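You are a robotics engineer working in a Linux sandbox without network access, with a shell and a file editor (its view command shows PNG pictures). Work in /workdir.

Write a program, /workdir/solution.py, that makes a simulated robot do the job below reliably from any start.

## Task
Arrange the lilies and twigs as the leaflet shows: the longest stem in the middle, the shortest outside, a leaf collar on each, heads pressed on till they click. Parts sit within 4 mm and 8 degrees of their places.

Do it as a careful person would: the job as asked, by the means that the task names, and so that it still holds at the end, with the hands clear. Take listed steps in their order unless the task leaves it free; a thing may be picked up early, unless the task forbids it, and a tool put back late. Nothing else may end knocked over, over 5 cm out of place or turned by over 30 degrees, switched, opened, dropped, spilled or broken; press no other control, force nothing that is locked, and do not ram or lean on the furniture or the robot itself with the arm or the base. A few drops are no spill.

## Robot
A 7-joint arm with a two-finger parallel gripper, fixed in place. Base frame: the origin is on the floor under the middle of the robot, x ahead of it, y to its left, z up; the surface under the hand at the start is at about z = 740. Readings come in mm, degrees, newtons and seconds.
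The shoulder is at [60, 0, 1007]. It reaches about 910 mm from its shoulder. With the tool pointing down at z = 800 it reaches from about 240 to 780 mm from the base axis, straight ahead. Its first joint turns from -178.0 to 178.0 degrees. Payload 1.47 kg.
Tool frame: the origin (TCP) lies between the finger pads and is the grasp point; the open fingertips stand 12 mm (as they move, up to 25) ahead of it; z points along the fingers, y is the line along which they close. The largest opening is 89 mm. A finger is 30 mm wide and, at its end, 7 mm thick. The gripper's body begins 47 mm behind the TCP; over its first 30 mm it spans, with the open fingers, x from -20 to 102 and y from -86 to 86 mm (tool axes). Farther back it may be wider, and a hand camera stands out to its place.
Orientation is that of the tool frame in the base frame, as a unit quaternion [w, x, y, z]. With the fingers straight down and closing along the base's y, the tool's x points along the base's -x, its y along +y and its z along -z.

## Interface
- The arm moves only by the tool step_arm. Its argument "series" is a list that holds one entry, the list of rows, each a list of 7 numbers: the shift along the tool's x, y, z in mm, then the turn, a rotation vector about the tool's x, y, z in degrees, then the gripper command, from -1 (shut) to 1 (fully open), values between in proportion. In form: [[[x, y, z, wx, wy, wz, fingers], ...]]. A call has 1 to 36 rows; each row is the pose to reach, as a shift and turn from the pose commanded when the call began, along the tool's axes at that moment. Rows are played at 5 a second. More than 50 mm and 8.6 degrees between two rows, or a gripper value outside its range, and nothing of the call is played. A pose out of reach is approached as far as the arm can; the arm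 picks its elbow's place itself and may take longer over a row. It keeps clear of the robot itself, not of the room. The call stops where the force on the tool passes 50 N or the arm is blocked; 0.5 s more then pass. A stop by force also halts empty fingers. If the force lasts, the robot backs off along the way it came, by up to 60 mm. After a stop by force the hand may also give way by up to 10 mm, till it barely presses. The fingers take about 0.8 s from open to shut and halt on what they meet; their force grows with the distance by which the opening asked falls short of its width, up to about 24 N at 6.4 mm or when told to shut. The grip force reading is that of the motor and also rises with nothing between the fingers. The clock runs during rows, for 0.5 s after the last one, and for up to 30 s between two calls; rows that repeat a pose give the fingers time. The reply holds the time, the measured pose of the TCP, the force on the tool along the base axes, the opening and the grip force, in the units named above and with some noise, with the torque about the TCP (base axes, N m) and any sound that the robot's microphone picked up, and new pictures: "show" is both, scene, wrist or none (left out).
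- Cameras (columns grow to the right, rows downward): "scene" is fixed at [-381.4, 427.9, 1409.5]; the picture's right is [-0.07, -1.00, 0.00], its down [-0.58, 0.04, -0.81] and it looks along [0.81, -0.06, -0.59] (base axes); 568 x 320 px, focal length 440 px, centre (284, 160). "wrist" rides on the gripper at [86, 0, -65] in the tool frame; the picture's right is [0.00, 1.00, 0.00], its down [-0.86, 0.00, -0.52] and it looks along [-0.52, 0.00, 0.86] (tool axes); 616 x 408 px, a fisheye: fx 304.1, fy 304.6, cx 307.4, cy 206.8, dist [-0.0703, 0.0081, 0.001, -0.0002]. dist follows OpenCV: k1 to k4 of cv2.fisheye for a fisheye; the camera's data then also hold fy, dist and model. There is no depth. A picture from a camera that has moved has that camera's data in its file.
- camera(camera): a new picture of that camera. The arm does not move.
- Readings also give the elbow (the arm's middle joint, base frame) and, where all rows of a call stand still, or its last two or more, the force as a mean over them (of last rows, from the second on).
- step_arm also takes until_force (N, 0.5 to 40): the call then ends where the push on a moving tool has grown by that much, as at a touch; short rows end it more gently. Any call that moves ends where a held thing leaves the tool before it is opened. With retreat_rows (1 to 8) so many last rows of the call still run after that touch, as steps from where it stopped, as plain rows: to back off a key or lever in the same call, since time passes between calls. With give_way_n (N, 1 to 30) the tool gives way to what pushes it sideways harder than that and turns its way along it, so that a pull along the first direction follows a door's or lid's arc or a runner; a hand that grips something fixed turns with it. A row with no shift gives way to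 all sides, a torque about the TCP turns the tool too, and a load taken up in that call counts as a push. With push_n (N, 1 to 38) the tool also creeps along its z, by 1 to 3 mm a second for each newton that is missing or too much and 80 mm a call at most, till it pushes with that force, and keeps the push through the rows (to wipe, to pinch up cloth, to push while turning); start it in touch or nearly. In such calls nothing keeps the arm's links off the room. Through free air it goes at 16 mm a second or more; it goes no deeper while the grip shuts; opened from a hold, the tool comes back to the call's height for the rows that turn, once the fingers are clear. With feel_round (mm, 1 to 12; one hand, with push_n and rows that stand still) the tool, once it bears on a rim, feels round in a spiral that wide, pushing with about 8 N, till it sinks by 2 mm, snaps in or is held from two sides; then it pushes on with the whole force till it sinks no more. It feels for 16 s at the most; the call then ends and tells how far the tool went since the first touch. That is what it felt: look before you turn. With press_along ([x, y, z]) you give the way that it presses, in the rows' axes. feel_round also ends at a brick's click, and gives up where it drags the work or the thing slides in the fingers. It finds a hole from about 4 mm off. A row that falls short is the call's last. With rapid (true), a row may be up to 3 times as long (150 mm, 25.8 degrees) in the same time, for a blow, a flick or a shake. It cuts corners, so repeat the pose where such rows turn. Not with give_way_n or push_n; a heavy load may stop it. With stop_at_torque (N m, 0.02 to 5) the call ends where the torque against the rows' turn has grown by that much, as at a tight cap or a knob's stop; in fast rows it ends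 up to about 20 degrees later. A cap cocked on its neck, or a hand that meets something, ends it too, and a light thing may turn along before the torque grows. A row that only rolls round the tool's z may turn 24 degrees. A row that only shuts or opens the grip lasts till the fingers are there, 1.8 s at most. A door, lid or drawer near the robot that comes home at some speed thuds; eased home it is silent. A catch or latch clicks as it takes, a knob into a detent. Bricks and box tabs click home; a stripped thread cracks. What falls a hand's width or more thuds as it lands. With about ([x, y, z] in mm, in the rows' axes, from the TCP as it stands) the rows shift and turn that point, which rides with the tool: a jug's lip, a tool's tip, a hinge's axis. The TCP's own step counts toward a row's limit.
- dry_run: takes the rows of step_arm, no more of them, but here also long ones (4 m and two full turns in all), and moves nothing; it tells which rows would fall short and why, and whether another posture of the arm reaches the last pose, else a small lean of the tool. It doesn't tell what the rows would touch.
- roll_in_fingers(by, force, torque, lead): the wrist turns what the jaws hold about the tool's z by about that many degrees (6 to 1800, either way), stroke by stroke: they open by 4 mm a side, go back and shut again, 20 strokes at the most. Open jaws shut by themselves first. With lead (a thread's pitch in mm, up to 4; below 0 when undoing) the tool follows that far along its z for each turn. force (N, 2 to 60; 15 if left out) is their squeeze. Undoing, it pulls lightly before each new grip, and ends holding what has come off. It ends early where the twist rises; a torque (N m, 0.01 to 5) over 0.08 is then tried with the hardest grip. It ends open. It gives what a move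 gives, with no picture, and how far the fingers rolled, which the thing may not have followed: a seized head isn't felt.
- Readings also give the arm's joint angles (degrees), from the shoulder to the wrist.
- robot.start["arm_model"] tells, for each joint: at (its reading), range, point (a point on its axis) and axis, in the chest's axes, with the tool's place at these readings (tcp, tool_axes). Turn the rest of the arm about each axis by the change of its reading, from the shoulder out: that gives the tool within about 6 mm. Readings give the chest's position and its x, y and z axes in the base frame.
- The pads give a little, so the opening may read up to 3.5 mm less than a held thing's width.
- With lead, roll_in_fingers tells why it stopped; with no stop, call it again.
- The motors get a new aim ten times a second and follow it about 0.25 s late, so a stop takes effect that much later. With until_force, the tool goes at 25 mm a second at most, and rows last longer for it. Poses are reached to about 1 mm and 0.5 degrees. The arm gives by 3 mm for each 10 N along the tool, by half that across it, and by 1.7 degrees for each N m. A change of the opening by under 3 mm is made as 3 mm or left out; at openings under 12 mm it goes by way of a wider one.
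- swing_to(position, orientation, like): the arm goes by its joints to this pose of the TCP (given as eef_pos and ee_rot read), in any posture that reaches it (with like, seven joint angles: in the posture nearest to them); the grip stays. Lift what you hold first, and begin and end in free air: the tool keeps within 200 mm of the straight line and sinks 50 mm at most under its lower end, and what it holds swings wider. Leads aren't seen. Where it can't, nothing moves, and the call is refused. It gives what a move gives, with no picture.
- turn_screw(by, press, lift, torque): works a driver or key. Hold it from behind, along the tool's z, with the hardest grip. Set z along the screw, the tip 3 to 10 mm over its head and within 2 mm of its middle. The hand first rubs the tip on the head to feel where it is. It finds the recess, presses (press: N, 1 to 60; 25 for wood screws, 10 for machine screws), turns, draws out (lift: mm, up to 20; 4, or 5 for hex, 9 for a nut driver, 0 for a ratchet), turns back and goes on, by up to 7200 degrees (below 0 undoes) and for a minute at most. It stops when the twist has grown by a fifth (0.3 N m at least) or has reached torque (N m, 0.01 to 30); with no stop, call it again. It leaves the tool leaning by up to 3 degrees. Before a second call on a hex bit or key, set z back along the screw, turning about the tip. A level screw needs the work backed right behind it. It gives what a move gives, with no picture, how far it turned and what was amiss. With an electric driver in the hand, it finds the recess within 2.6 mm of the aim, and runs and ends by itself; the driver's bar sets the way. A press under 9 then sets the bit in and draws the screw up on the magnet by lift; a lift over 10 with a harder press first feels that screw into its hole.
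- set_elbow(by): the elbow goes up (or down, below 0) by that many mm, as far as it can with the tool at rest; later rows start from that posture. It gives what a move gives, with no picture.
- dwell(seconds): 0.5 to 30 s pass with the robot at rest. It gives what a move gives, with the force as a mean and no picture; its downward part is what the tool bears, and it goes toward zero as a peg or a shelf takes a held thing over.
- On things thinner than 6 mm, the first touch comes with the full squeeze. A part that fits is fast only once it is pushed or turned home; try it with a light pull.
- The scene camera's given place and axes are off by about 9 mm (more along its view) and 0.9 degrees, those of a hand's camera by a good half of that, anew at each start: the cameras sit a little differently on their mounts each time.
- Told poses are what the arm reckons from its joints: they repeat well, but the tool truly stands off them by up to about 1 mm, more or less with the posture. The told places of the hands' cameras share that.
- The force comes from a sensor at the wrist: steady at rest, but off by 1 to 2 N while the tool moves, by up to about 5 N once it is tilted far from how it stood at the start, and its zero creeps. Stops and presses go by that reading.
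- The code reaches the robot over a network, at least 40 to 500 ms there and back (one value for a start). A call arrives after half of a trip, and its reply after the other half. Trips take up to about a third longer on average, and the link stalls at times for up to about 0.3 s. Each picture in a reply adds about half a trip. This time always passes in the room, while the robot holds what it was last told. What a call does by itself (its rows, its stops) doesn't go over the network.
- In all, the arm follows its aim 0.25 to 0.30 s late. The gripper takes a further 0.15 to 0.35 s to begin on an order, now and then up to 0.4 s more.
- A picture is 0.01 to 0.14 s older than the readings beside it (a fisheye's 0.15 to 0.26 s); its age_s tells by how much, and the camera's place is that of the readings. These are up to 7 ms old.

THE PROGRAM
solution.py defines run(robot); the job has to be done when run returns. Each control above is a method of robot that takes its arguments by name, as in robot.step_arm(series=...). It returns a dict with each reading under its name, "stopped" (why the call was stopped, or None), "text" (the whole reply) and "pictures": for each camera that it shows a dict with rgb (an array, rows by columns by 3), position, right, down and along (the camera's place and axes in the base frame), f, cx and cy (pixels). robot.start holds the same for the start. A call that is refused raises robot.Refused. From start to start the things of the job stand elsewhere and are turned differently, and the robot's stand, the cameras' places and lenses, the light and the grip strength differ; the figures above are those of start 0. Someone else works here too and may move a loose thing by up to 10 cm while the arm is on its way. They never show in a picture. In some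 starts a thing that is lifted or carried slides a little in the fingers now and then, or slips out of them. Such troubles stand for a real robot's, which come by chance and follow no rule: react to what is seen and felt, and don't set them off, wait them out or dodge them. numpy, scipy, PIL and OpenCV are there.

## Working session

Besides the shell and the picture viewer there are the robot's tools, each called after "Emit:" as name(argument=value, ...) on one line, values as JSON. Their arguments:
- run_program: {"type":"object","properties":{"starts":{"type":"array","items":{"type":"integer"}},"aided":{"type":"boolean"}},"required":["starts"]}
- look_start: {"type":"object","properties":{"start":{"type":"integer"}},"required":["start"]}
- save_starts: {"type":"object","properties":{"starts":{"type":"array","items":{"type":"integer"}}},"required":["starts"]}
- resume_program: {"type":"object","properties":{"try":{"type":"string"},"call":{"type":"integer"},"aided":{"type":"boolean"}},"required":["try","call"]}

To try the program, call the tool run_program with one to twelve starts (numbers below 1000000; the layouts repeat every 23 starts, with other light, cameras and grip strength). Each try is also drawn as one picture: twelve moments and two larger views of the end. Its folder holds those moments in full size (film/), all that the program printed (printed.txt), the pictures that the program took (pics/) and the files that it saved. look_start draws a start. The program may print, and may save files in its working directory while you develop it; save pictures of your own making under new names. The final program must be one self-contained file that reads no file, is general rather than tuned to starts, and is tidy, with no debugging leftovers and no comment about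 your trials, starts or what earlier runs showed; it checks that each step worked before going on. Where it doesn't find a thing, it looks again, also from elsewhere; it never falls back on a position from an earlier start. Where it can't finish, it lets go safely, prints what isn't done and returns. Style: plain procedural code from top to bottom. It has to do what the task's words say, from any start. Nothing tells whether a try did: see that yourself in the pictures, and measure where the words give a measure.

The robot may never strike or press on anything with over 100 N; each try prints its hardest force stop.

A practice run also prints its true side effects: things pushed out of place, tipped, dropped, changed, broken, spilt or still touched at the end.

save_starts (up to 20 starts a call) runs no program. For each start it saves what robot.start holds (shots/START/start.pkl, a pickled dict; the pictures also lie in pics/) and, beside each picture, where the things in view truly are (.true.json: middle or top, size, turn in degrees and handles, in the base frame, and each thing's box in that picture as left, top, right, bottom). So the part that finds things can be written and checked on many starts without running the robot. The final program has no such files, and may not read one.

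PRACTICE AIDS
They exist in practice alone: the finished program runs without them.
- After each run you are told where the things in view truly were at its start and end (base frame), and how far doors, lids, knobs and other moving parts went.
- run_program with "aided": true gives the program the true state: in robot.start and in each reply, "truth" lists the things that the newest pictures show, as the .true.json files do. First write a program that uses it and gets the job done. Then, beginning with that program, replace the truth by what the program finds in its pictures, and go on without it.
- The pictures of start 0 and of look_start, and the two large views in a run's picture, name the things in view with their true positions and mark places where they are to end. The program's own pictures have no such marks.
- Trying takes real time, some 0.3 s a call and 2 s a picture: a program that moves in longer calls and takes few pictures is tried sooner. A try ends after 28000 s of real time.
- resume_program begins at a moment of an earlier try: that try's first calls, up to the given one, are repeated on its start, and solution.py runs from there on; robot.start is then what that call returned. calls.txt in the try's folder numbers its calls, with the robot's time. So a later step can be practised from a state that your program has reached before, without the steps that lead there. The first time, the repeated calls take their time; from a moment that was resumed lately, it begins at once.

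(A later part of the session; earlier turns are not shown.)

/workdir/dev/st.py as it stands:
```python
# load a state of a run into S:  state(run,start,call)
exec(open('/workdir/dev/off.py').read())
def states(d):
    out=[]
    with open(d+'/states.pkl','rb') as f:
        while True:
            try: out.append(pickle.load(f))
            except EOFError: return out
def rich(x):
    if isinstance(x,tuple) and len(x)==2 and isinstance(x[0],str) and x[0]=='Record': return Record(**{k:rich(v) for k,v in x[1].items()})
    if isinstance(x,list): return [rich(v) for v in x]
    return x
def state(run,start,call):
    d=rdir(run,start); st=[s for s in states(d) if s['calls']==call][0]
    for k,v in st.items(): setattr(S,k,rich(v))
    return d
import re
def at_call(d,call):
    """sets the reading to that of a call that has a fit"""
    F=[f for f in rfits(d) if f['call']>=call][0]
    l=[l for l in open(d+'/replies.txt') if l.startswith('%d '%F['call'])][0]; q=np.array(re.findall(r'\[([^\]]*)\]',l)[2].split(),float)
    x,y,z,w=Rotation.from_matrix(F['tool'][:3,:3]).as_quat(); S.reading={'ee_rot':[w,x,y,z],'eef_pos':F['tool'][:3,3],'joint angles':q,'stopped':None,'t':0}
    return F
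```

Emit:
run_program(starts=[62,63,46,47,50,51], aided=true)

```text
start 62: the program ran to its end; ended at 1390 s after 571 calls; force stops 0; side effects: none; picture: runs/028_start62/film.png
truly, at the start (base frame, mm): wooden flower stand middle [421.0, 399.0, 773.0], turned 142.0 degrees; short green stem middle [104.0, 561.0, 796.0], turned -41.0 degrees; green leaf collar middle [480.0, 111.0, 755.0], turned -97.0 degrees; medium green stem middle [143.0, 607.0, 808.0], turned -41.0 degrees; green leaf collar middle [309.0, 199.0, 755.0], turned 108.0 degrees; long green stem middle [188.0, 567.0, 821.0], turned -41.0 degrees; green leaf collar middle [590.0, 154.0, 767.0], turned 116.0 degrees; medium green stem middle [194.0, 483.0, 808.0], turned -41.0 degrees; green leaf collar middle [355.0, 281.0, 755.0], turned 63.0 degrees; short green stem middle [149.0, 522.0, 796.0], turned -41.0 degrees; green leaf collar middle [614.0, 402.0, 755.0], turned 126.0 degrees; brown willow twig middle [205.0, 653.0, 852.0], turned -41.0 degrees; brown willow twig middle [274.0, 594.0, 852.0], turned -41.0 degrees; brown willow twig middle [258.0, 713.0, 852.0], turned -41.0 degrees; brown willow twig middle [326.0, 654.0, 852.0], turned -41.0 degrees; white lily head middle [583.0, -116.0, 754.0], turned 31.0 degrees
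truly, at the end (base frame, mm): wooden flower stand middle [421.0, 399.0, 773.0], turned 142.0 degrees; short green stem middle [326.0, 502.0, 827.0], turned -31.0 degrees; green leaf collar middle [547.0, 329.0, 840.0], turned -160.0 degrees; medium green stem middle [379.0, 461.0, 840.0], turned -65.0 degrees; green leaf collar middle [434.0, 417.0, 891.0], turned 41.0 degrees; long green stem middle [435.0, 416.0, 853.0], turned -64.0 degrees; green leaf collar middle [323.0, 504.0, 840.0], turned -92.0 degrees; medium green stem middle [492.0, 372.0, 840.0], turned -80.0 degrees; green leaf collar middle [376.0, 463.0, 866.0], turned 27.0 degrees; short green stem middle [544.0, 331.0, 827.0], turned -79.0 degrees; green leaf collar middle [495.0, 370.0, 866.0], turned 77.0 degrees; brown willow twig middle [425.0, 339.0, 883.0], turned -6.0 degrees; brown willow twig middle [486.0, 292.0, 882.0], turned -26.0 degrees; brown willow twig middle [302.0, 437.0, 882.0], turned 153.0 degrees; brown willow twig middle [362.0, 389.0, 883.0], turned -180.0 degrees; white lily head middle [315.0, 512.0, 895.0], turned -6.0 degrees
All twigs, stems, collars and heads are in place.

start 63: the program ran to its end; ended at 1587 s after 616 calls; force stops 0; side effects: none; picture: runs/028_start63/film.png
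truly, at the start (base frame, mm): wooden flower stand middle [366.0, 523.0, 773.0], turned 146.0 degrees; green leaf collar middle [501.0, 300.0, 767.0], turned 1.0 degrees; green leaf collar middle [692.0, 290.0, 755.0], turned 120.0 degrees; long green stem middle [95.0, 655.0, 821.0], turned -44.0 degrees; green leaf collar middle [180.0, 356.0, 755.0], turned 138.0 degrees; medium green stem middle [95.0, 570.0, 808.0], turned -44.0 degrees; green leaf collar middle [562.0, 179.0, 767.0], turned -136.0 degrees; green leaf collar middle [347.0, 379.0, 755.0], turned 122.0 degrees; brown willow twig middle [117.0, 740.0, 852.0], turned -44.0 degrees; brown willow twig middle [181.0, 677.0, 852.0], turned -44.0 degrees; brown willow twig middle [173.0, 796.0, 852.0], turned -44.0 degrees; brown willow twig middle [237.0, 733.0, 852.0], turned -44.0 degrees; white lily head middle [427.0, 174.0, 767.0], turned -179.0 degrees; yellow lily head middle [402.0, 123.0, 755.0], turned 2.0 degrees; white lily head middle [645.0, 19.0, 755.0], turned 117.0 degrees; yellow lily head middle [658.0, 170.0, 764.0], turned 4.0 degrees
truly, at the end (base frame, mm): wooden flower stand middle [366.0, 523.0, 773.0], turned 146.0 degrees; green leaf collar middle [261.0, 621.0, 840.0], turned 89.0 degrees; green leaf collar middle [316.0, 585.0, 866.0], turned -156.0 degrees; green leaf collar middle [378.0, 542.0, 891.0], turned 46.0 degrees; green leaf collar middle [496.0, 462.0, 840.0], turned -161.0 degrees; green leaf collar middle [441.0, 500.0, 866.0], turned 79.0 degrees; brown willow twig middle [309.0, 508.0, 883.0], turned -14.0 degrees; brown willow twig middle [376.0, 464.0, 883.0], turned -23.0 degrees; brown willow twig middle [244.0, 553.0, 882.0], turned -179.0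 degrees; brown willow twig middle [438.0, 421.0, 882.0], turned -45.0 degrees; white lily head middle [251.0, 629.0, 895.0], turned 93.0 degrees; yellow lily head middle [311.0, 589.0, 921.0], turned 18.0 degrees; white lily head middle [506.0, 456.0, 895.0], turned 86.0 degrees; yellow lily head middle [447.0, 496.0, 921.0], turned 57.0 degrees; white lily head middle [378.0, 543.0, 947.0], turned 23.0 degrees; lily leaflet middle [538.0, 715.0, 873.0], turned -51.0 degrees
Not done: the leaf collar at socket 4 sits askew.

start 46: the program ran to its end; ended at 1541 s after 607 calls; force stops 0; side effects: none; picture: runs/028_start46/film.png
truly, at the start (base frame, mm): wooden flower stand middle [419.0, 328.0, 773.0], turned -60.0 degrees; short green stem middle [129.0, 522.0, 796.0], turned -39.0 degrees; green leaf collar middle [335.0, 141.0, 755.0], turned -64.0 degrees; medium green stem middle [167.0, 569.0, 808.0], turned -39.0 degrees; green leaf collar middle [280.0, 215.0, 755.0], turned -155.0 degrees; long green stem middle [213.0, 531.0, 821.0], turned -39.0 degrees; green leaf collar middle [739.0, 92.0, 767.0], turned -59.0 degrees; medium green stem middle [222.0, 446.0, 808.0], turned -39.0 degrees; green leaf collar middle [546.0, 417.0, 755.0], turned 83.0 degrees; short green stem middle [175.0, 484.0, 796.0], turned -39.0 degrees; green leaf collar middle [654.0, 221.0, 767.0], turned 67.0 degrees; brown willow twig middle [228.0, 617.0, 852.0], turned -39.0 degrees; brown willow twig middle [298.0, 560.0, 852.0], turned -39.0 degrees; brown willow twig middle [279.0, 678.0, 852.0], turned -39.0 degrees; brown willow twig middle [348.0, 621.0, 852.0], turned -39.0 degrees; white lily head middle [402.0, 131.0, 755.0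], turned -73.0 degrees
truly, at the end (base frame, mm): wooden flower stand middle [419.0, 328.0, 773.0], turned -60.0 degrees; green leaf collar middle [399.0, 316.0, 891.0], turned -160.0 degrees; medium green stem middle [364.0, 379.0, 840.0], turned -89.0 degrees; green leaf collar middle [439.0, 253.0, 866.0], turned 4.0 degrees; long green stem middle [399.0, 316.0, 853.0], turned -86.0 degrees; green leaf collar middle [471.0, 194.0, 840.0], turned -115.0 degrees; medium green stem middle [437.0, 255.0, 840.0], turned -94.0 degrees; green leaf collar middle [328.0, 440.0, 840.0], turned 172.0 degrees; green leaf collar middle [362.0, 382.0, 866.0], turned -128.0 degrees; brown willow twig middle [439.0, 384.0, 883.0], turned -3.0 degrees; brown willow twig middle [398.0, 451.0, 882.0], turned -46.0 degrees; brown willow twig middle [516.0, 249.0, 882.0], turned -62.0 degrees; brown willow twig middle [478.0, 316.0, 883.0], turned -16.0 degrees; white lily head middle [477.0, 184.0, 895.0], turned 177.0 degrees; yellow lily head middle [443.0, 248.0, 921.0], turned -178.0 degrees; white lily head middle [323.0, 450.0, 895.0], turned 54.0 degrees
All twigs, stems, collars and heads are in place.

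start 47: the program ran to its end; ended at 1729 s after 624 calls; force stops 0; side effects: none; picture: runs/028_start47/film.png
truly, at the start (base frame, mm): wooden flower stand middle [460.0, -107.0, 773.0], turned -89.0 degrees; short green stem middle [300.0, 230.0, 796.0], turned -80.0 degrees; green leaf collar middle [430.0, -566.0, 755.0], turned 149.0 degrees; medium green stem middle [359.0, 240.0, 808.0], turned -80.0 degrees; green leaf collar middle [282.0, -425.0, 767.0], turned 116.0 degrees; long green stem middle [369.0, 181.0, 821.0], turned -80.0 degrees; green leaf collar middle [433.0, -409.0, 767.0], turned 145.0 degrees; medium green stem middle [320.0, 112.0, 808.0], turned -80.0 degrees; green leaf collar middle [415.0, -480.0, 767.0], turned 28.0 degrees; short green stem middle [310.0, 171.0, 796.0], turned -80.0 degrees; green leaf collar middle [219.0, -325.0, 755.0], turned -147.0 degrees; brown willow twig middle [437.0, 237.0, 852.0], turned -80.0 degrees; brown willow twig middle [452.0, 148.0, 852.0], turned -80.0 degrees; brown willow twig middle [515.0, 250.0, 852.0], turned -80.0 degrees; brown willow twig middle [530.0, 162.0, 852.0], turned -80.0 degrees; white lily head middle [575.0, -354.0, 756.0], turned -60.0 degrees
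truly, at the end (base frame, mm): wooden flower stand middle [460.0, -107.0, 773.0], turned -89.0 degrees; green leaf collar middle [433.0, -108.0, 891.0], turned -9.0 degrees; green leaf collar middle [435.0, -31.0, 866.0], turned 26.0 degrees; long green stem middle [435.0, -108.0, 853.0], turned -108.0 degrees; green leaf collar middle [441.0, -250.0, 840.0], turned 36.0 degrees; green leaf collar middle [434.0, 35.0, 840.0], turned 149.0 degrees; green leaf collar middle [439.0, -183.0, 866.0], turned 157.0 degrees; brown willow twig middle [507.0, -223.0, 882.0], turned -77.0 degrees; brown willow twig middle [504.0, -66.0, 883.0], turned -43.0 degrees; brown willow twig middle [506.0, -145.0, 883.0], turned -59.0 degrees; brown willow twig middle [501.0, 11.0, 882.0], turned -88.0 degrees; white lily head middle [441.0, -262.0, 895.0], turned -78.0 degrees; yellow lily head middle [434.0, -25.0, 921.0], turned -27.0 degrees; white lily head middle [434.0, 47.0, 895.0], turned -17.0 degrees; yellow lily head middle [439.0, -190.0, 921.0], turned 93.0 degrees; white lily head middle [432.0, -107.0, 947.0], turned 87.0 degrees
All twigs, stems, collars and heads are in place.

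start 50: the program ran to its end; ended at 2713 s after 994 calls; force stops 0; side effects: none; picture: runs/028_start50/film.png
truly, at the start (base frame, mm): wooden flower stand middle [437.0, -43.0, 773.0], turned -90.0 degrees; short green stem middle [320.0, 370.0, 796.0], turned -105.0 degrees; green leaf collar middle [326.0, -177.0, 755.0], turned 159.0 degrees; medium green stem middle [378.0, 355.0, 808.0], turned -105.0 degrees; green leaf collar middle [403.0, -517.0, 755.0], turned -15.0 degrees; long green stem middle [363.0, 297.0, 821.0], turned -105.0 degrees; green leaf collar middle [527.0, -86.0, 755.0], turned -95.0 degrees; medium green stem middle [290.0, 254.0, 808.0], turned -105.0 degrees; green leaf collar middle [319.0, -440.0, 767.0], turned 16.0 degrees; short green stem middle [305.0, 312.0, 796.0], turned -105.0 degrees; green leaf collar middle [588.0, -289.0, 755.0], turned 97.0 degrees; brown willow twig middle [447.0, 319.0, 852.0], turned -105.0 degrees; brown willow twig middle [425.0, 232.0, 852.0], turned -105.0 degrees; brown willow twig middle [524.0, 299.0, 852.0], turned -105.0 degrees; brown willow twig middle [502.0, 212.0, 852.0], turned -105.0 degrees; white lily head middle [223.0, -101.0, 753.0], turned 54.0 degrees
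truly, at the end (base frame, mm): wooden flower stand middle [380.0, 18.0, 773.0], turned -90.0 degrees; green leaf collar middle [357.0, 160.0, 840.0], turned -32.0 degrees; medium green stem middle [358.0, 90.0, 840.0], turned -146.0 degrees; green leaf collar middle [358.0, -124.0, 840.0], turned -148.0 degrees; long green stem middle [360.0, 17.0, 853.0], turned -147.0 degrees; green leaf collar middle [358.0, -58.0, 866.0], turned -24.0 degrees; medium green stem middle [358.0, -54.0, 840.0], turned -146.0 degrees; short green stem middle [358.0, -121.0, 827.0], turned 137.0 degrees; green leaf collar middle [357.0, 94.0, 866.0], turned 13.0 degrees; brown willow twig middle [424.0, 135.0, 882.0], turned 124.0 degrees; brown willow twig middle [424.0, -99.0, 882.0], turned 124.0 degrees; brown willow twig middle [424.0, 60.0, 883.0], turned 124.0 degrees; brown willow twig middle [424.0, -24.0, 883.0], turned -101.0 degrees; white lily head middle [291.0, -602.0, 755.0], turned 54.0 degrees; white lily head middle [424.0, -255.0, 767.0], turned -82.0 degrees; yellow lily head middle [522.0, -502.0, 755.0], turned 83.0 degrees
Giving up: no leaf collar is to be seen.
Not done: the leaf collar at socket 3.
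Not done: the white head at socket 1.
Not done: the white head at socket 5.
Not done: the yellow head at socket 2.
Not done: the yellow head at socket 4.
Not done: the white head at socket 3.

start 51: the program ran to its end; ended at 1598 s after 575 calls; force stops 0; side effects: none; picture: runs/028_start51/film.png
truly, at the start (base frame, mm): wooden flower stand middle [364.0, -133.0, 773.0], turned -69.0 degrees; short green stem middle [356.0, 280.0, 796.0], turned -108.0 degrees; green leaf collar middle [445.0, -648.0, 755.0], turned -84.0 degrees; medium green stem middle [413.0, 262.0, 808.0], turned -108.0 degrees; green leaf collar middle [569.0, -228.0, 755.0], turned 89.0 degrees; long green stem middle [395.0, 204.0, 821.0], turned -108.0 degrees; green leaf collar middle [298.0, -465.0, 755.0], turned 41.0 degrees; medium green stem middle [319.0, 165.0, 808.0], turned -108.0 degrees; green leaf collar middle [644.0, -493.0, 755.0], turned -22.0 degrees; short green stem middle [337.0, 223.0, 796.0], turned -108.0 degrees; green leaf collar middle [599.0, -147.0, 755.0], turned 23.0 degrees; brown willow twig middle [480.0, 223.0, 852.0], turned -108.0 degrees; brown willow twig middle [453.0, 137.0, 852.0], turned -108.0 degrees; brown willow twig middle [556.0, 199.0, 852.0], turned -108.0 degrees; brown willow twig middle [529.0, 113.0, 852.0], turned -108.0 degrees; white lily head middle [590.0, -335.0, 756.0], turned -58.0 degrees
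truly, at the end (base frame, mm): wooden flower stand middle [364.0, -133.0, 773.0], turned -69.0 degrees; short green stem middle [294.0, -11.0, 827.0], turned -103.0 degrees; green leaf collar middle [294.0, -8.0, 840.0], turned 166.0 degrees; medium green stem middle [318.0, -74.0, 840.0], turned -163.0 degrees; green leaf collar middle [340.0, -139.0, 891.0], turned 11.0 degrees; long green stem middle [341.0, -139.0, 853.0], turned -177.0 degrees; green leaf collar middle [370.0, -211.0, 866.0], turned 178.0 degrees; medium green stem middle [369.0, -208.0, 840.0], turned -175.0 degrees; green leaf collar middle [317.0, -70.0, 866.0], turned -136.0 degrees; short green stem middle [392.0, -271.0, 827.0], turned 50.0 degrees; green leaf collar middle [393.0, -274.0, 840.0], turned -124.0 degrees; brown willow twig middle [393.0, -81.0, 883.0], turned 126.0 degrees; brown willow twig middle [420.0, -156.0, 883.0], turned -57.0 degrees; brown willow twig middle [446.0, -227.0, 882.0], turned -68.0 degrees; brown willow twig middle [364.0, -8.0, 882.0], turned -36.0 degrees; white lily head middle [337.0, -138.0, 947.0], turned -130.0 degrees
All twigs, stems, collars and heads are in place.
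```

```bash
cd /workdir; for s in 62 63 46 47 50 51; do echo "--- $s"; ./sm 28 $s | cut -c1-200; done; python dev/chk.py 28; cat dev/chk.py
```

```text
--- 62
world call 28 t 79.4 mount [-4
s0 #28  g83.6
s3 #122  g6.8 e e
s17 #481  g56.0
s19 #564 
--- 63
world call 26 t 74.8 mount [2.
s4 #127  !there is no free way to the next place 
s14 #383  g55.9 e e
s18 #505  g49.1
s19 #570 
s19 #587  !a leaf collar sits askew and cannot be reached 
s19 #588  !a leaf collar sits askew and cannot be reached 
s19 #590  !a leaf collar sits askew and cannot be reached 
s19 #592  !a leaf collar sits askew and cannot be reached 
s19 #594  !a leaf collar sits askew and cannot be reached 
s19 #596  U
--- 46
world call 26 t 74.5 mount [0.
s0 #26  g47.9 [44 stopped in row 1: the held thing left the tool; the commanded pose is now the measured ] !the white head slipped out of the fingers 
s0 #44  [45 stopped in row 1: the held thing left the tool; the commanded pose is now the measured ] f g13.9 U
s7 #243  g6.1 e e
s15 #450  g56.1 e e
s18 #546  U g56.1 [564 stopped in row 2: the held thing left the tool; the commanded pose is now the measured] !the white head slipped out of the fingers 
s18 #564  U f g56.1 e
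s19 #600 
--- 47
world call 31 t 95.9 mount [3.
s0 #31  g48.1
s13 #373  g83.5
s15 #450  g55.9 e e e !the head did not click 
s15 #490  e !the white head does not go in 
s15 #503  e
s17 #553  g55.9 e e
s19 #614 
--- 50
world call 32 t 90.4 mount [-1
s0 #32  g49.3 U
s0 #62  U FIX !the stand has been moved 
s0 #77  g33.9
s0 #97  g14.4
s8 #311  g6.1 e e
s11 #391  g14.4 [404 stopped in row 18: the held thing left the tool; the commanded pose is now the measure] !the leaf collar slipped out of the fingers 
s11 #404  f f f f f f f ANEW !the leaf collar cannot be taken as it lies 
s13 #467  f f f f f f g6.7 e g6.7 e !no leaf collar can be taken as it lies 
s2 #513  f g6.7 e
s13 #565  f f f f f g14.7 e e e e e e e e e e e e e !the leaf collar does not go in 
s13 #622  e e e e e e e e e e e e e !the leaf collar does not go in 
s13 #668  e e e e e e e e e e e e e !the leaf collar does not go in 
s13 #714 
s13 #724  f f g14.7 e e e e e e e e e e e e e !the leaf collar does not go in 
s13 #780  e e e e e e e e e e e e e !the leaf collar does not go in 
s13 #826  e e e e e e e e e e e e e !the leaf collar does not go in 
s13 #872 
s13 #882  f f g14.4 [901 stopped in row 9: the held thing left the tool; the commanded pose is now the measured] !the leaf collar slipped out of the fingers 
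s13 #901  f f f U GONE-collar !the leaf collar has been moved 
s13 #912  U f f f f U f f f f f f f f f f f f !no leaf collar is to be seen 
s13 #950  !no leaf collar is to be seen 
s13 #971  !no leaf collar is to be seen 
--- 51
world call 30 t 85.3 mount [-2
s7 #196  g6.1 e e
s12 #327  !the fingers met something on their way to the leaf collar 
s14 #389  g56.1 e U U
s15 #428  f f f g56.1 e
s17 #485  g56.1
s19 #568 
028_start46 c0:-3 c4:+0 c1:-3 c3:-1 c2:+0 h0:-6 h4:-3 h1:-4 h3:+2 
028_start47 c0:+3 c4:+0 c1:+0 c3:+1 c2:+0 h4:+11 
028_start50 c0:+3 c4:-3 c1:-12 c3:+1 c2:+1 
028_start51 c0:+0 c4:+0 c1:-2 c3:+2 c2:+0 h1:-1 h2:-1 centre off 6.9
028_start62 c0:+3 c4:+1 c1:+0 c3:+0 c2:-1 h4:-28 
028_start63 c0:-2 c4:-2 c1:-2 c3:-7 c2:+0 h0:+0 h4:+7 h1:-29 h3:-8 
# last true state of the stand's parts in an aided run: chk.py run
exec(open('/workdir/dev/st.py').read())
for d in sorted(glob.glob('/workdir/runs/%03d_start*'%int(sys.argv[1]))):
    if not os.path.exists(d+'/fits.pkl'): continue
    last={}; st=None
    for F in rfits(d):
        for t in F['truth'] or []:
            if 'stand' in t['name']: st=t
        if st is None or F['tag']=='load': continue
        T=shift(*st['centre'][:2],740)@turn(z=st['yaw'])
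        for t in F['truth'] or []:
            l=apply(inv(T),[np.array(t['centre'],float)])[0]
            if abs(l[1]+22)>15 or abs(l[0])>175 or l[2]<70 or 'stand' in t['name']: continue
            last[int(round(l[0]/72))+2,t['name'].split()[-1]]=(l,t['yaw']-st['yaw'],t['tilt'])
    out=[]
    for kind,k,a in STEPS:
        if kind=='collar' and (k,'collar') in last: out.append('c%d:%+.0f'%(k,(last[k,'collar'][1]-a+90)%180-90))
        if kind in HEADS and (k,'head') in last: out.append('h%d:%+.0f'%(k,(last[k,'head'][1]-a+30)%60-30))
    h=last.get((2,'head'))
    print(d[-11:],' '.join(out),'centre off %.1f'%norm(h[0][:2]-[0,-22.3]) if h else '')
```

```bash
cd /workdir && W=190 ./lg 28 50 11 13 | grep -v "^ found\|^ fit stand" | awk '/^engage/{n++; if(n%13>2) next} {print}' | head -150
```

```text
=== step 11 [('collar', 1, 115)] call 391 t 1099 real 879
plan collar [587. -288.6 751.3] n 58 (([12., 14., 15., -4., 1.]), '45+49', ([-21.9, 26.9, -2.3, 106.1, -18.3, 40.6, 72.5]))
plan collar [317.9 -439.2 764.2] n 94 (([12., 14., 15., 0., 1.]), '43+49', ([-66.3, 14. , 0.1, 121.5, 19.8, 43.5, -96. ]))
plan collar [526. -86. 753.1] n 47 (([12., 14., 0., 0., 1.]), '74+68', ([-9.5, 24.2, 0. , 105.4, -1.7, 64.6, 87. ]))
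 fit part collar #396 p139 d [-0.1 -0.8 -0.1 0.6 -0.1 0.3] score 0.86 ERR [-0.9 -0. 0.4] tilt 1/0 yaw 16/16.0
plan collar [318. -440.1 764.1] n 94 (([12., 14., 15., 0., 1.]), '45+49', ([-66.6, 14.6, 0.2, 120.5, 19.8, 44.6, -96.2]))
 fit part collar #399 p140 d [0. -0. -0.1 0.1 0.1 0.1] score 0.86 ERR [-0.8 -0.1 0.3] tilt 1/0 yaw 16/16.0
plan collar [318.1 -440.1 764. ] n 94 (([12., 14., 15., 0., 1.]), '44+49', ([-66.5, 14.7, 0.2, 120.3, 19.6, 44.7, -96. ]))
gap 14.4 14 [-0. -0.4 -0.3 0.3 0. 0. ]
 call 404 stopped in row 18: the held thing left the tool; the commanded pose is now the measured one ['heard: thud']
TROUBLE the leaf collar slipped out of the fingers 
=== step 11 [('collar', 1, 115)] call 404 t 1164 real 946
plan collar [587. -288.6 751.3] n 58 (([12., 14., 15., -4., 1.]), '45+49', ([-21.9, 26.9, -2.3, 106.1, -18.3, 40.6, 72.5]))
plan collar [526. -86. 753.1] n 47 (([12., 14., 0., 0., 1.]), '74+68', ([-9.5, 24.2, 0. , 105.4, -1.7, 64.6, 87. ]))
plan collar [541.3 -14. 750.3] n 50 (([12., 14., 15., 0., 2.]), '44+54', ([-9.8, 24.1, -0.1, 106.3, 15.4, 63.6, 77.9]))
 fit part collar #412 p144 d [-6.8 3.1 16.3 0.7 5.6 11.8] score 0.32 ERR [-2.9 4.8 9.9] tilt 27/180 yaw 93/-87.0
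 fit anew collar #412 p144 d [-6.2 1.7 38.9 163.1 17.1 -45.8] score 0.80 ERR [-0.6 -0. 0.1] tilt 179/180 yaw 94/-87.0
plan collar [542.4 -33. 758.4] n 0 None
TROUBLE the leaf collar cannot be taken as it lies 
=== step 11 [('collar', 1, 115)] call 412 t 1213 real 1002
plan collar [587. -288.6 751.3] n 58 (([12., 14., 15., -4., 1.]), '45+49', ([-21.9, 26.9, -2.3, 106.1, -18.3, 40.6, 72.5]))
plan collar [526. -86. 753.1] n 48 (([12., 14., -30., -4., 2.]), '62+184', ([-86.9, 44.6, 67.4, 116.4, -15.5, 54.7, 82.5]))
plan collar [542.4 -33. 758.4] n 0 None
 fit part collar #416 p146 d [0. -0.3 2.2 0.4 -1. 0. ] score 0.81 ERR [-0.5 0.2 1.8] tilt 1/0 yaw 97/97.0
plan collar [587.4 -288.7 753.5] n 93 (([12., 14., 15., 0., 0.]), '41+54', ([-22. , 27.2, -2. , 105.2, -16.9, 41.9, 71.4]))
 fit part collar #419 p147 d [-0.4 0.1 -0.2 -0.1 0.7 0. ] score 0.82 ERR [-0.6 0. 1.6] tilt 0/0 yaw 97/97.0
plan collar [587.4 -289. 753.3] n 95 (([12., 14., 15., 0., 1.]), '38+53', ([-21.7, 27. , -2.1, 105.8, -17.9, 41.3, 72.4]))
gap 14.4 14 [-0.4 -0.1 -0.2 -0. 0.2 0.1]
untwist [25.6 10.5 48.7 86.5 -14.9 108.3 -112.9] [-57. -14. 117. 87. 0. 106. -127.6]
 fit load collar #429 p149 d [2.2 0.4 -0.7 0.5 -1. -0.2] score 0.73 0.76 ERR [-0.1 -0.6 1. ] tilt 8/7 yaw 24/25.0
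 fit placed1 medium #429 p149 d [0.7 0.9 0. 0.1 -0.4 0. ] score 0.74 0.99 ERR [-0.1 -0.2 0.1] tilt 7/8 yaw -45/-150.0
 fit load collar #432 p151 d [0. 0. -0.1 0.2 -0.1 0. ] score 0.75 0.75 ERR [-0.1 -0.4 0.7] tilt 8/7 yaw 25/25.0
 fit placed1 medium #432 p151 d [0.4 0.4 0. 0.4 -0.1 -0. ] score 0.73 0.92 ERR [-0.1 -0.3 0.1] tilt 7/8 yaw -45/-150.0
engage [-0.6 0. ] False height 0.6 of 52.0 [-1.0, -0.9, 1.1]
 fit placed1 collar #438 p153 d [0.6 0.3 1.1 -0.1 0.5 -0.2] score 0.93 0.39 1.09 -0.26 ERR [-0.3 0. 0.7] tilt 7/8 yaw 25/25.0
=== step 12 [('collar', 3, 65)] call 438 t 1314 real 1083
plan collar [526. -86. 753.1] n 49 (([12., 14., 30., -8., 0.]), '77+121', ([-86.3, 43.9, 67.6, 117.5, -14.9, 53.6, -96.9]))
plan collar [542.4 -33. 758.4] n 0 None
 fit part collar #445 p155 d [-1.1 -0.9 -0.8 0.3 1. 0.1] score 0.74 ERR [-0.2 -0.9 0.6] tilt 2/0 yaw 85/-95.0
plan collar [526.8 -87. 752.3] n 41 (([12., 14., 15., 4., 2.]), '134+58', ([-17.4, 26.8, 0. , 101.7, 10.9, 68.7, -105.4]))
 fit part collar #448 p156 d [0. -0. -0.3 0. -0.2 0.2] score 0.78 ERR [-0.2 -1. 0.3] tilt 1/0 yaw 85/-95.0
plan collar [526.8 -87. 752. ] n 38 (([12., 14., 15., 4., 2.]), '104+51', ([-17.5, 27. , 0. , 101.4, 11.1, 68.9, -105.7]))
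gap 14.7 14 [-0.1 0.7 -0.6 -0. 0. -0.2]
untwist [-12.3 56.9 -108.3 81.3 50.5 132.7 79.6] [60.3 -14. -121.8 87. 0. 106. 128. ]
 fit load collar #458 p158 d [0. 0.2 -0.8 -5. -1.2 2.9] score 0.69 0.80 ERR [1. -0.4 -1.8] tilt 10/11 yaw 158/-22.0
 fit placed3 medium #458 p158 d [0.8 0.5 0. 0.1 0.2 0. ] score 0.73 0.99 ERR [-0.6 0.4 0.2] tilt 6/6 yaw -45/-149.0
 fit load collar #461 p160 d [0. 0. 0.2 0.2 0.1 -0. ] score 0.76 0.74 ERR [0.9 -0.6 -1.6] tilt 5/6 yaw 156/-24.0
 fit placed3 medium #461 p160 d [0.7 0.2 0. 0.1 -0.5 0. ] score 0.73 0.79 ERR [-0.3 0.1 0.2] tilt 5/6 yaw -45/-149.0
engage [-0.6 0. ] True height -2.5 of 30.0 [0.3, -0.4, 0.4]
 fit placed3 collar #467 p162 d [-0.3 0.5 1.5 -0.1 -0.2 -3.2] score 0.90 0.33 1.50 -3.38 ERR [0.3 0.1 1.3] tilt 6/6 yaw 152/-28.0
=== step 13 [('collar', 2, 80)] call 467 t 1426 real 1172
plan collar [542.4 -33. 758.4] n 0 None
plan collar [542.4 -33. 758.4] n 0 None
plan twig [424.1 -22.3 881.5] n 32 (([182. , 6.7, -12. , -0. , 0. ]), '20+2', ([-5.7, 5.7, -0.4, 95.6, 2.1, 100.3, -2.8]))
 fit part twig #473 p164 d [0.8 1.8 0.8 0.5 -0.8 -19.9] score 0.59 ERR [-0.7 -0.8 0.9] tilt 11/10 yaw 115/128.0
plan twig [424. -23.7 882.2] n 35 (([182. , 6.7, -12. , -0. , 0. ]), '44+2', ([-8.6, 6.5, -0.6, 94.8, 5.3, 101. , 14.2]))
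 fit part twig #476 p165 d [0.1 0.2 -0.5 -0. 0. -8.7] score 0.52 ERR [-1. -0.7 0.5] tilt 11/10 yaw 106/128.0
plan twig [423.7 -23.6 881.8] n 32 (([182. , 6.7, -12. , -0. , 0. ]), '31+2', ([-9.8, 5.7, -0.7, 95.9, 6.6, 100.3, 21.9]))
gap 6.7 6.7 [0.4 0.2 -0.8 -0.3 -0.1 -0.1]
 fit load twig #483 p167 d [0.1 -0.1 0.8 1.6 -0.7 4.9] score 0.82 0.85 ERR [0.1 0.7 1.1] tilt 4/4 yaw -162/-166.0
 fit load twig #486 p169 d [0.2 -0.2 0.1 0.2 0. 3.1] score 0.79 0.80 ERR [0.4 0.1 1.3] tilt 2/2 yaw 167/159.0
plan collar [542.4 -33. 758.4] n 0 None
plan twig [424.7 -97.3 880.6] n 35 (([182. , 6.7, -12. , -0. , 0. ]), '20+2', ([-19.5, 11.5, -0.7, 89. , 4.6, 103.5, -2.2]))
 fit part twig #495 p171 d [-0.3 -0.6 -0.4 0.2 0.8 -5.1] score 0.54 ERR [-0.4 0. -0.3] tilt 14/13 yaw -65/-56.0
plan twig [424.3 -98.7 880. ] n 37 (([182. , 6.7, -12. , -0. , 0. ]), '29+2', ([-20.8, 12.2, -0.8, 88.4, 5.8, 104. , 1.7]))
 fit part twig #498 p172 d [-0.1 0.3 0.3 0.1 0.1 2.7] score 0.54 ERR [-0.2 -0. 0. ] tilt 14/13 yaw -63/-56.0
plan twig [424.5 -98.7 880.3] n 35 (([182. , 6.7, -12. , -0. , 0. ]), '23+2', ([-20.5, 12.3, -0.8, 88.2, 5.5, 104. , -0.8]))
gap 6.7 6.7 [0.3 -0. -0.2 0.6 -0.1 -0.3]
 fit load twig #505 p174 d [-0.5 0.5 -0. -1.7 -0.2 -2.8] score 0.72 0.76 ERR [-0.3 -0.8 -0. ] tilt 1/2 yaw 10/13.0
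 fit load twig #508 p176 d [0.1 -0.4 -0.1 0.2 -0. -4.1] score 0.66 0.67 ERR [-0.5 -0.5 -0.4] tilt 2/2 yaw -21/-14.0
plan collar [542.4 -33. 758.4] n 0 None
TROUBLE no leaf collar can be taken as it lies 
=== step 13 [('collar', 2, 80)] call 565 t 1706 real 1338
plan collar [545.4 -52.3 760.1] n 88 (([12., 14., -15., 8., 0.]), '43+47', ([15.5, 17.1, -11.9, 118.9, -18.3, 50.2, 94.3]))
 fit part collar #568 p198 d [6.8 -0.2 -3.7 -4.3 -2.6 -11.3] score 0.55 ERR [0. -14.7 1.6] tilt 29/180 yaw 92/-87.0
plan collar [543.3 -49.3 753.7] n 46 (([12., 14., 0., -4., 1.]), '103+46', ([9. , 26.3, 0.9, 106.4, -29.9, 66.6, 117.4]))
 fit part collar #571 p199 d [0.1 -0.1 -0.1 -0. -0. 0.2] score 0.50 ERR [0.2 -14.7 1.4] tilt 29/180 yaw 92/-87.0
plan collar [543.4 -49.3 753.6] n 44 (([12., 14., 0., -4., 1.]), '79+46', ([9. , 26.3, 0.9, 106.4, -29.9, 66.7, 117.3]))
gap 14.7 14 [-0. -0.2 -0.1 0.4 0.2 -0.1]
 fit load collar #580 p201 d [-1.4 -0.4 1.6 -0.1 5.4 3.8] score 0.41 0.53 ERR [11.9 -2.6 -7.5] tilt 6/152 yaw 174/-7.0
 fit placed2 long #580 p201 d [-1. -0.4 0. -0.3 0.3 0. ] score 0.80 1.00 ERR [-0.9 0. -0.1] tilt 2/2 yaw -45/-150.0
 fit load collar #583 p203 d [0.1 -0.3 0.2 0.2 0.7 -0.4] score 0.53 0.53 ERR [13.3 -3.1 -6.4] tilt 3/157 yaw 170/-11.0
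 fit placed2 long #583 p203 d [-0.5 -0.4 0. -0.1 0.2 -0. ] score 0.80 0.94 ERR [-1.3 0. -0. ] tilt 2/2 yaw -45/-150.0
engage [-3. -1.4] False height 31.8 of 52.0 [1.9, -0.8, 1.3]
engage [1.8 1.4] False height 33.3 of 52.0 [0.1, -0.3, 0.8]
engage [1.8 -1.4] False height 33.6 of 52.0 [0.5, 0.0, 0.9]
TROUBLE the leaf collar does not go in 
=== step 13 [('collar', 2, 80)] call 622 t 1849 real 1434
 fit load collar #626 p205 d [-0.1 0. 0.2 0.1 0.2 -0. ] score 0.52 0.52 ERR [12.3 -2.9 -6.2] tilt 2/157 yaw 170/-11.0
 fit placed2 long #626 p205 d [0.2 0.3 0. 1.3 -1.3 0. ] score 0.80 1.00 ERR [-1.2 0.1 -0. ] tilt 2/3 yaw -45/-146.0
 fit load collar #629 p207 d [-0.1 -0.2 0.1 -0.3 0.4 -0.3] score 0.51 0.53 ERR [12.4 -3.7 -5.3] tilt 2/159 yaw 170/-11.0
 fit placed2 long #629 p207 d [-0.1 -0.1 0. 0.1 0. -0. ] score 0.79 0.93 ERR [-1.5 0.1 -0. ] tilt 2/3 yaw -45/-146.0
engage [-3. -1.4] False height 32.0 of 52.0 [2.4, -0.8, 0.7]
engage [1.8 1.4] False height 50.0 of 52.0 [0.3, -0.4, 0.6]
engage [1.8 -1.4] False height 49.1 of 52.0 [0.1, -0.3, -0.3]
TROUBLE the leaf collar does not go in 
=== step 13 [('collar', 2, 80)] call 668 t 1941 real 1505
 fit load collar #672 p209 d [-0.9 -0.1 0.2 -0.3 -0.5 -0.6] score 0.52 0.51 ERR [11.8 -3.7 -5.5] tilt 2/159 yaw 170/-10.0
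 fit placed2 long #672 p209 d [-0. 0.4 0. 1. 0.1 0. ] score 0.81 1.00 ERR [-1.8 -0.6 -0. ] tilt 1/3 yaw -45/-146.0
 fit load collar #675 p211 d [-0.1 0.3 0. -0.2 -0.2 1.2] score 0.52 0.53 ERR [11.4 -2.8 -5.3] tilt 1/159 yaw 172/-9.0
 fit placed2 long #675 p211 d [-0. 0.1 0. 0.1 0. 0. ] score 0.80 0.93 ERR [-1.8 -0.6 -0. ] tilt 1/3 yaw -45/-146.0
engage [-3. -1.4] False height 33.0 of 52.0 [2.7, -1.1, 0.8]
engage [1.8 1.4] False height 32.6 of 52.0 [0.8, -0.8, 0.7]
engage [1.8 -1.4] False height 33.8 of 52.0 [0.7, -0.7, 0.6]
TROUBLE the leaf collar does not go in 
=== step 13 [('collar', 2, 80)] call 714 t 2037 real 1582
 fit load collar #719 p213 d [-0.2 -0. 0. 0.1 -0.3 0.4] score 0.48 0.48 ERR [9. 8.3 -5.9] tilt 1/158 yaw -132/47.0
=== step 13 [('collar', 2, 80)] call 724 t 2060 real 1596
plan collar [420.3 460.5 760.3] n 101 (([12., 14., -15., 0., 0.]), '28+50', ([51.4, 47.6, 0. , 66.3, 1.1, 81.1, 3.5]))
 fit part collar #727 p215 d [-5.4 -1.5 -9. -5.1 -2. -6.6] score 0.51 ERR [12.1 10.9 -0.4] tilt 6/180 yaw -139/46.0
plan collar [423.8 465.1 751.3] n 52 (([12., 14., -15., 8., 1.]), '49+33', ([48.3, 49.6, -0. , 63.8, 7. , 83.3, 4.8]))
 fit part collar #730 p216 d [-1.2 -0.3 -0.2 -0.5 1.5 -0.3] score 0.53 ERR [12.6 11.7 -0.6] tilt 6/180 yaw -139/46.0
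plan collar [424.3 465.9 751.1] n 57 (([12., 14., -15., 8., 1.]), '39+33', ([48.1, 47.3, 0. , 67.7, 7.4, 80.2, 4.6]))
gap 14.7 14 [-0.8 -0.4 -0.7 0.2 -0.2 -0.1]
 fit load collar #738 p218 d [5.6 0.6 -1.6 -2.6 1.9 -0.9] score 0.53 0.62 ERR [23.3 -3. -1.9] tilt 3/176 yaw 169/-8.0
 fit placed2 long #738 p218 d [0.2 0.2 0. 1.6 0.1 -0. ] score 0.81 1.00 ERR [-1.7 0. -0. ] tilt 2/3 yaw -45/-146.0
 fit load collar #741 p220 d [-1.7 -0.4 0.7 -0.7 0.3 -1.7] score 0.63 0.61 ERR [24.2 -3.1 -1.6] tilt 2/172 yaw 168/-9.0
 fit placed2 long #741 p220 d [-0.1 -0.2 0. -0.1 0.1 0. ] score 0.80 1.00 ERR [-1.7 -0.1 -0. ] tilt 2/3 yaw -45/-146.0
engage [-3. -1.4] False height 44.8 of 52.0 [0.2, -1.0, 0.4]
engage [1.8 1.4] False height 42.0 of 52.0 [0.7, -0.1, 0.0]
engage [1.8 -1.4] False height 41.7 of 52.0 [0.4, -0.5, 0.4]
TROUBLE the leaf collar does not go in 
=== step 13 [('collar', 2, 80)] call 780 t 2176 real 1677
 fit load collar #784 p222 d [-0.5 -0. -0.2 -0.2 -0.3 -0.1] score 0.60 0.61 ERR [24.2 -2.9 -1.8] tilt 2/171 yaw 170/-7.0
 fit placed2 long #784 p222 d [-0.1 0.1 0. 0. 0.6 0. ] score 0.79 1.00 ERR [-1.3 -0.6 -0. ] tilt 2/3 yaw -45/-146.0
 fit load collar #787 p224 d [1.1 -0.2 1.5 0.2 -0.5 2.7] score 0.57 0.64 ERR [24.4 -3.3 -0.5] tilt 2/172 yaw 173/-7.0
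 fit placed2 long #787 p224 d [-0. -0. 0. 0. -0. 0.] score 0.79 1.00 ERR [-1.4 -0.7 -0. ] tilt 2/3 yaw -45/-146.0
engage [-3. -1.4] False height 45.8 of 52.0 [-0.1, -0.4, 0.1]
engage [1.8 1.4] False height 42.7 of 52.0 [0.7, -0.5, -0.3]
engage [1.8 -1.4] False height 42.1 of 52.0 [0.5, -0.5, 0.8]
TROUBLE the leaf collar does not go in 
=== step 13 [('collar', 2, 80)] call 826 t 2259 real 1740
 fit load collar #830 p226 d [-0.1 -0. 0.1 -0.1 -0. 0.1] score 0.63 0.61 ERR [24.6 -3.8 -0.7] tilt 2/172 yaw 170/-10.0
 fit placed2 long #830 p226 d [0.1 0.1 0. -0. -0.3 -0. ] score 0.80 1.00 ERR [-1.6 -0.1 -0. ] tilt 2/3 yaw -45/-146.0
 fit load collar #833 p228 d [0.4 -0. 0.2 -0.1 -0.1 -0.1] score 0.66 0.66 ERR [25.3 -4. -0.8] tilt 2/172 yaw 170/-10.0
 fit placed2 long #833 p228 d [-0.1 -0. 0. -0.1 0. -0. ] score 0.79 1.00 ERR [-1.6 -0.3 -0. ] tilt 2/3 yaw -45/-146.0
engage [-3. -1.4] False height 46.3 of 52.0 [-0.1, -0.6, 0.3]
engage [1.8 1.4] False height 43.5 of 52.0 [0.3, -0.5, 0.6]
engage [1.8 -1.4] False height 43.4 of 52.0 [0.3, -0.3, 0.7]
TROUBLE the leaf collar does not go in 
=== step 13 [('collar', 2, 80)] call 872 t 2340 real 1806
 fit load collar #877 p230 d [-0.5 0.1 -0.1 0. -0.3 0.4] score 0.59 0.60 ERR [16.7 18.2 -1.4] tilt 0/174 yaw -132/48.0
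=== step 13 [('collar', 2, 80)] call 882 t 2365 real 1824
plan collar [420. 460.4 750.2] n 47 (([12., 14., -15., -8., 2.]), '37+31', ([51.3, 49.3, 0. , 64.1, 1.1, 81.2, 3.8]))
 fit part collar #885 p232 d [1. -0.5 0.9 -5.5 2.1 -6. ] score 0.57 ERR [15.6 15.5 -1.7] tilt 6/177 yaw -139/47.0
plan collar [419.4 458.9 751. ] n 45 (([12., 14., -15., -8., 2.]), '50+31', ([47.9, 44.7, 0.2, 72.2, 7.1, 75.4, 3.5]))
 fit part collar #888 p233 d [1.1 -0.1 -0. -1. -0.9 0.6] score 0.62 ERR [15. 14.9 -1.8] tilt 7/177 yaw -138/47.0
plan collar [418.8 458.2 750.9] n 51 (([12., 14., -15., -8., 2.]), '42+31', ([47.5, 45.7, 0.1, 70.4, 7.9, 77.1, 2.1]))
gap 14.4 14 [0.4 -0.9 -0.2 0.5 -0.1 0.1]
 fit load collar #896 p235 d [4. 0.4 -1.4 -0.6 4.7 0.4] score 0.42 0.50 ERR [26.2 -2.8 -2. ] tilt 3/173 yaw 171/-3.0
```

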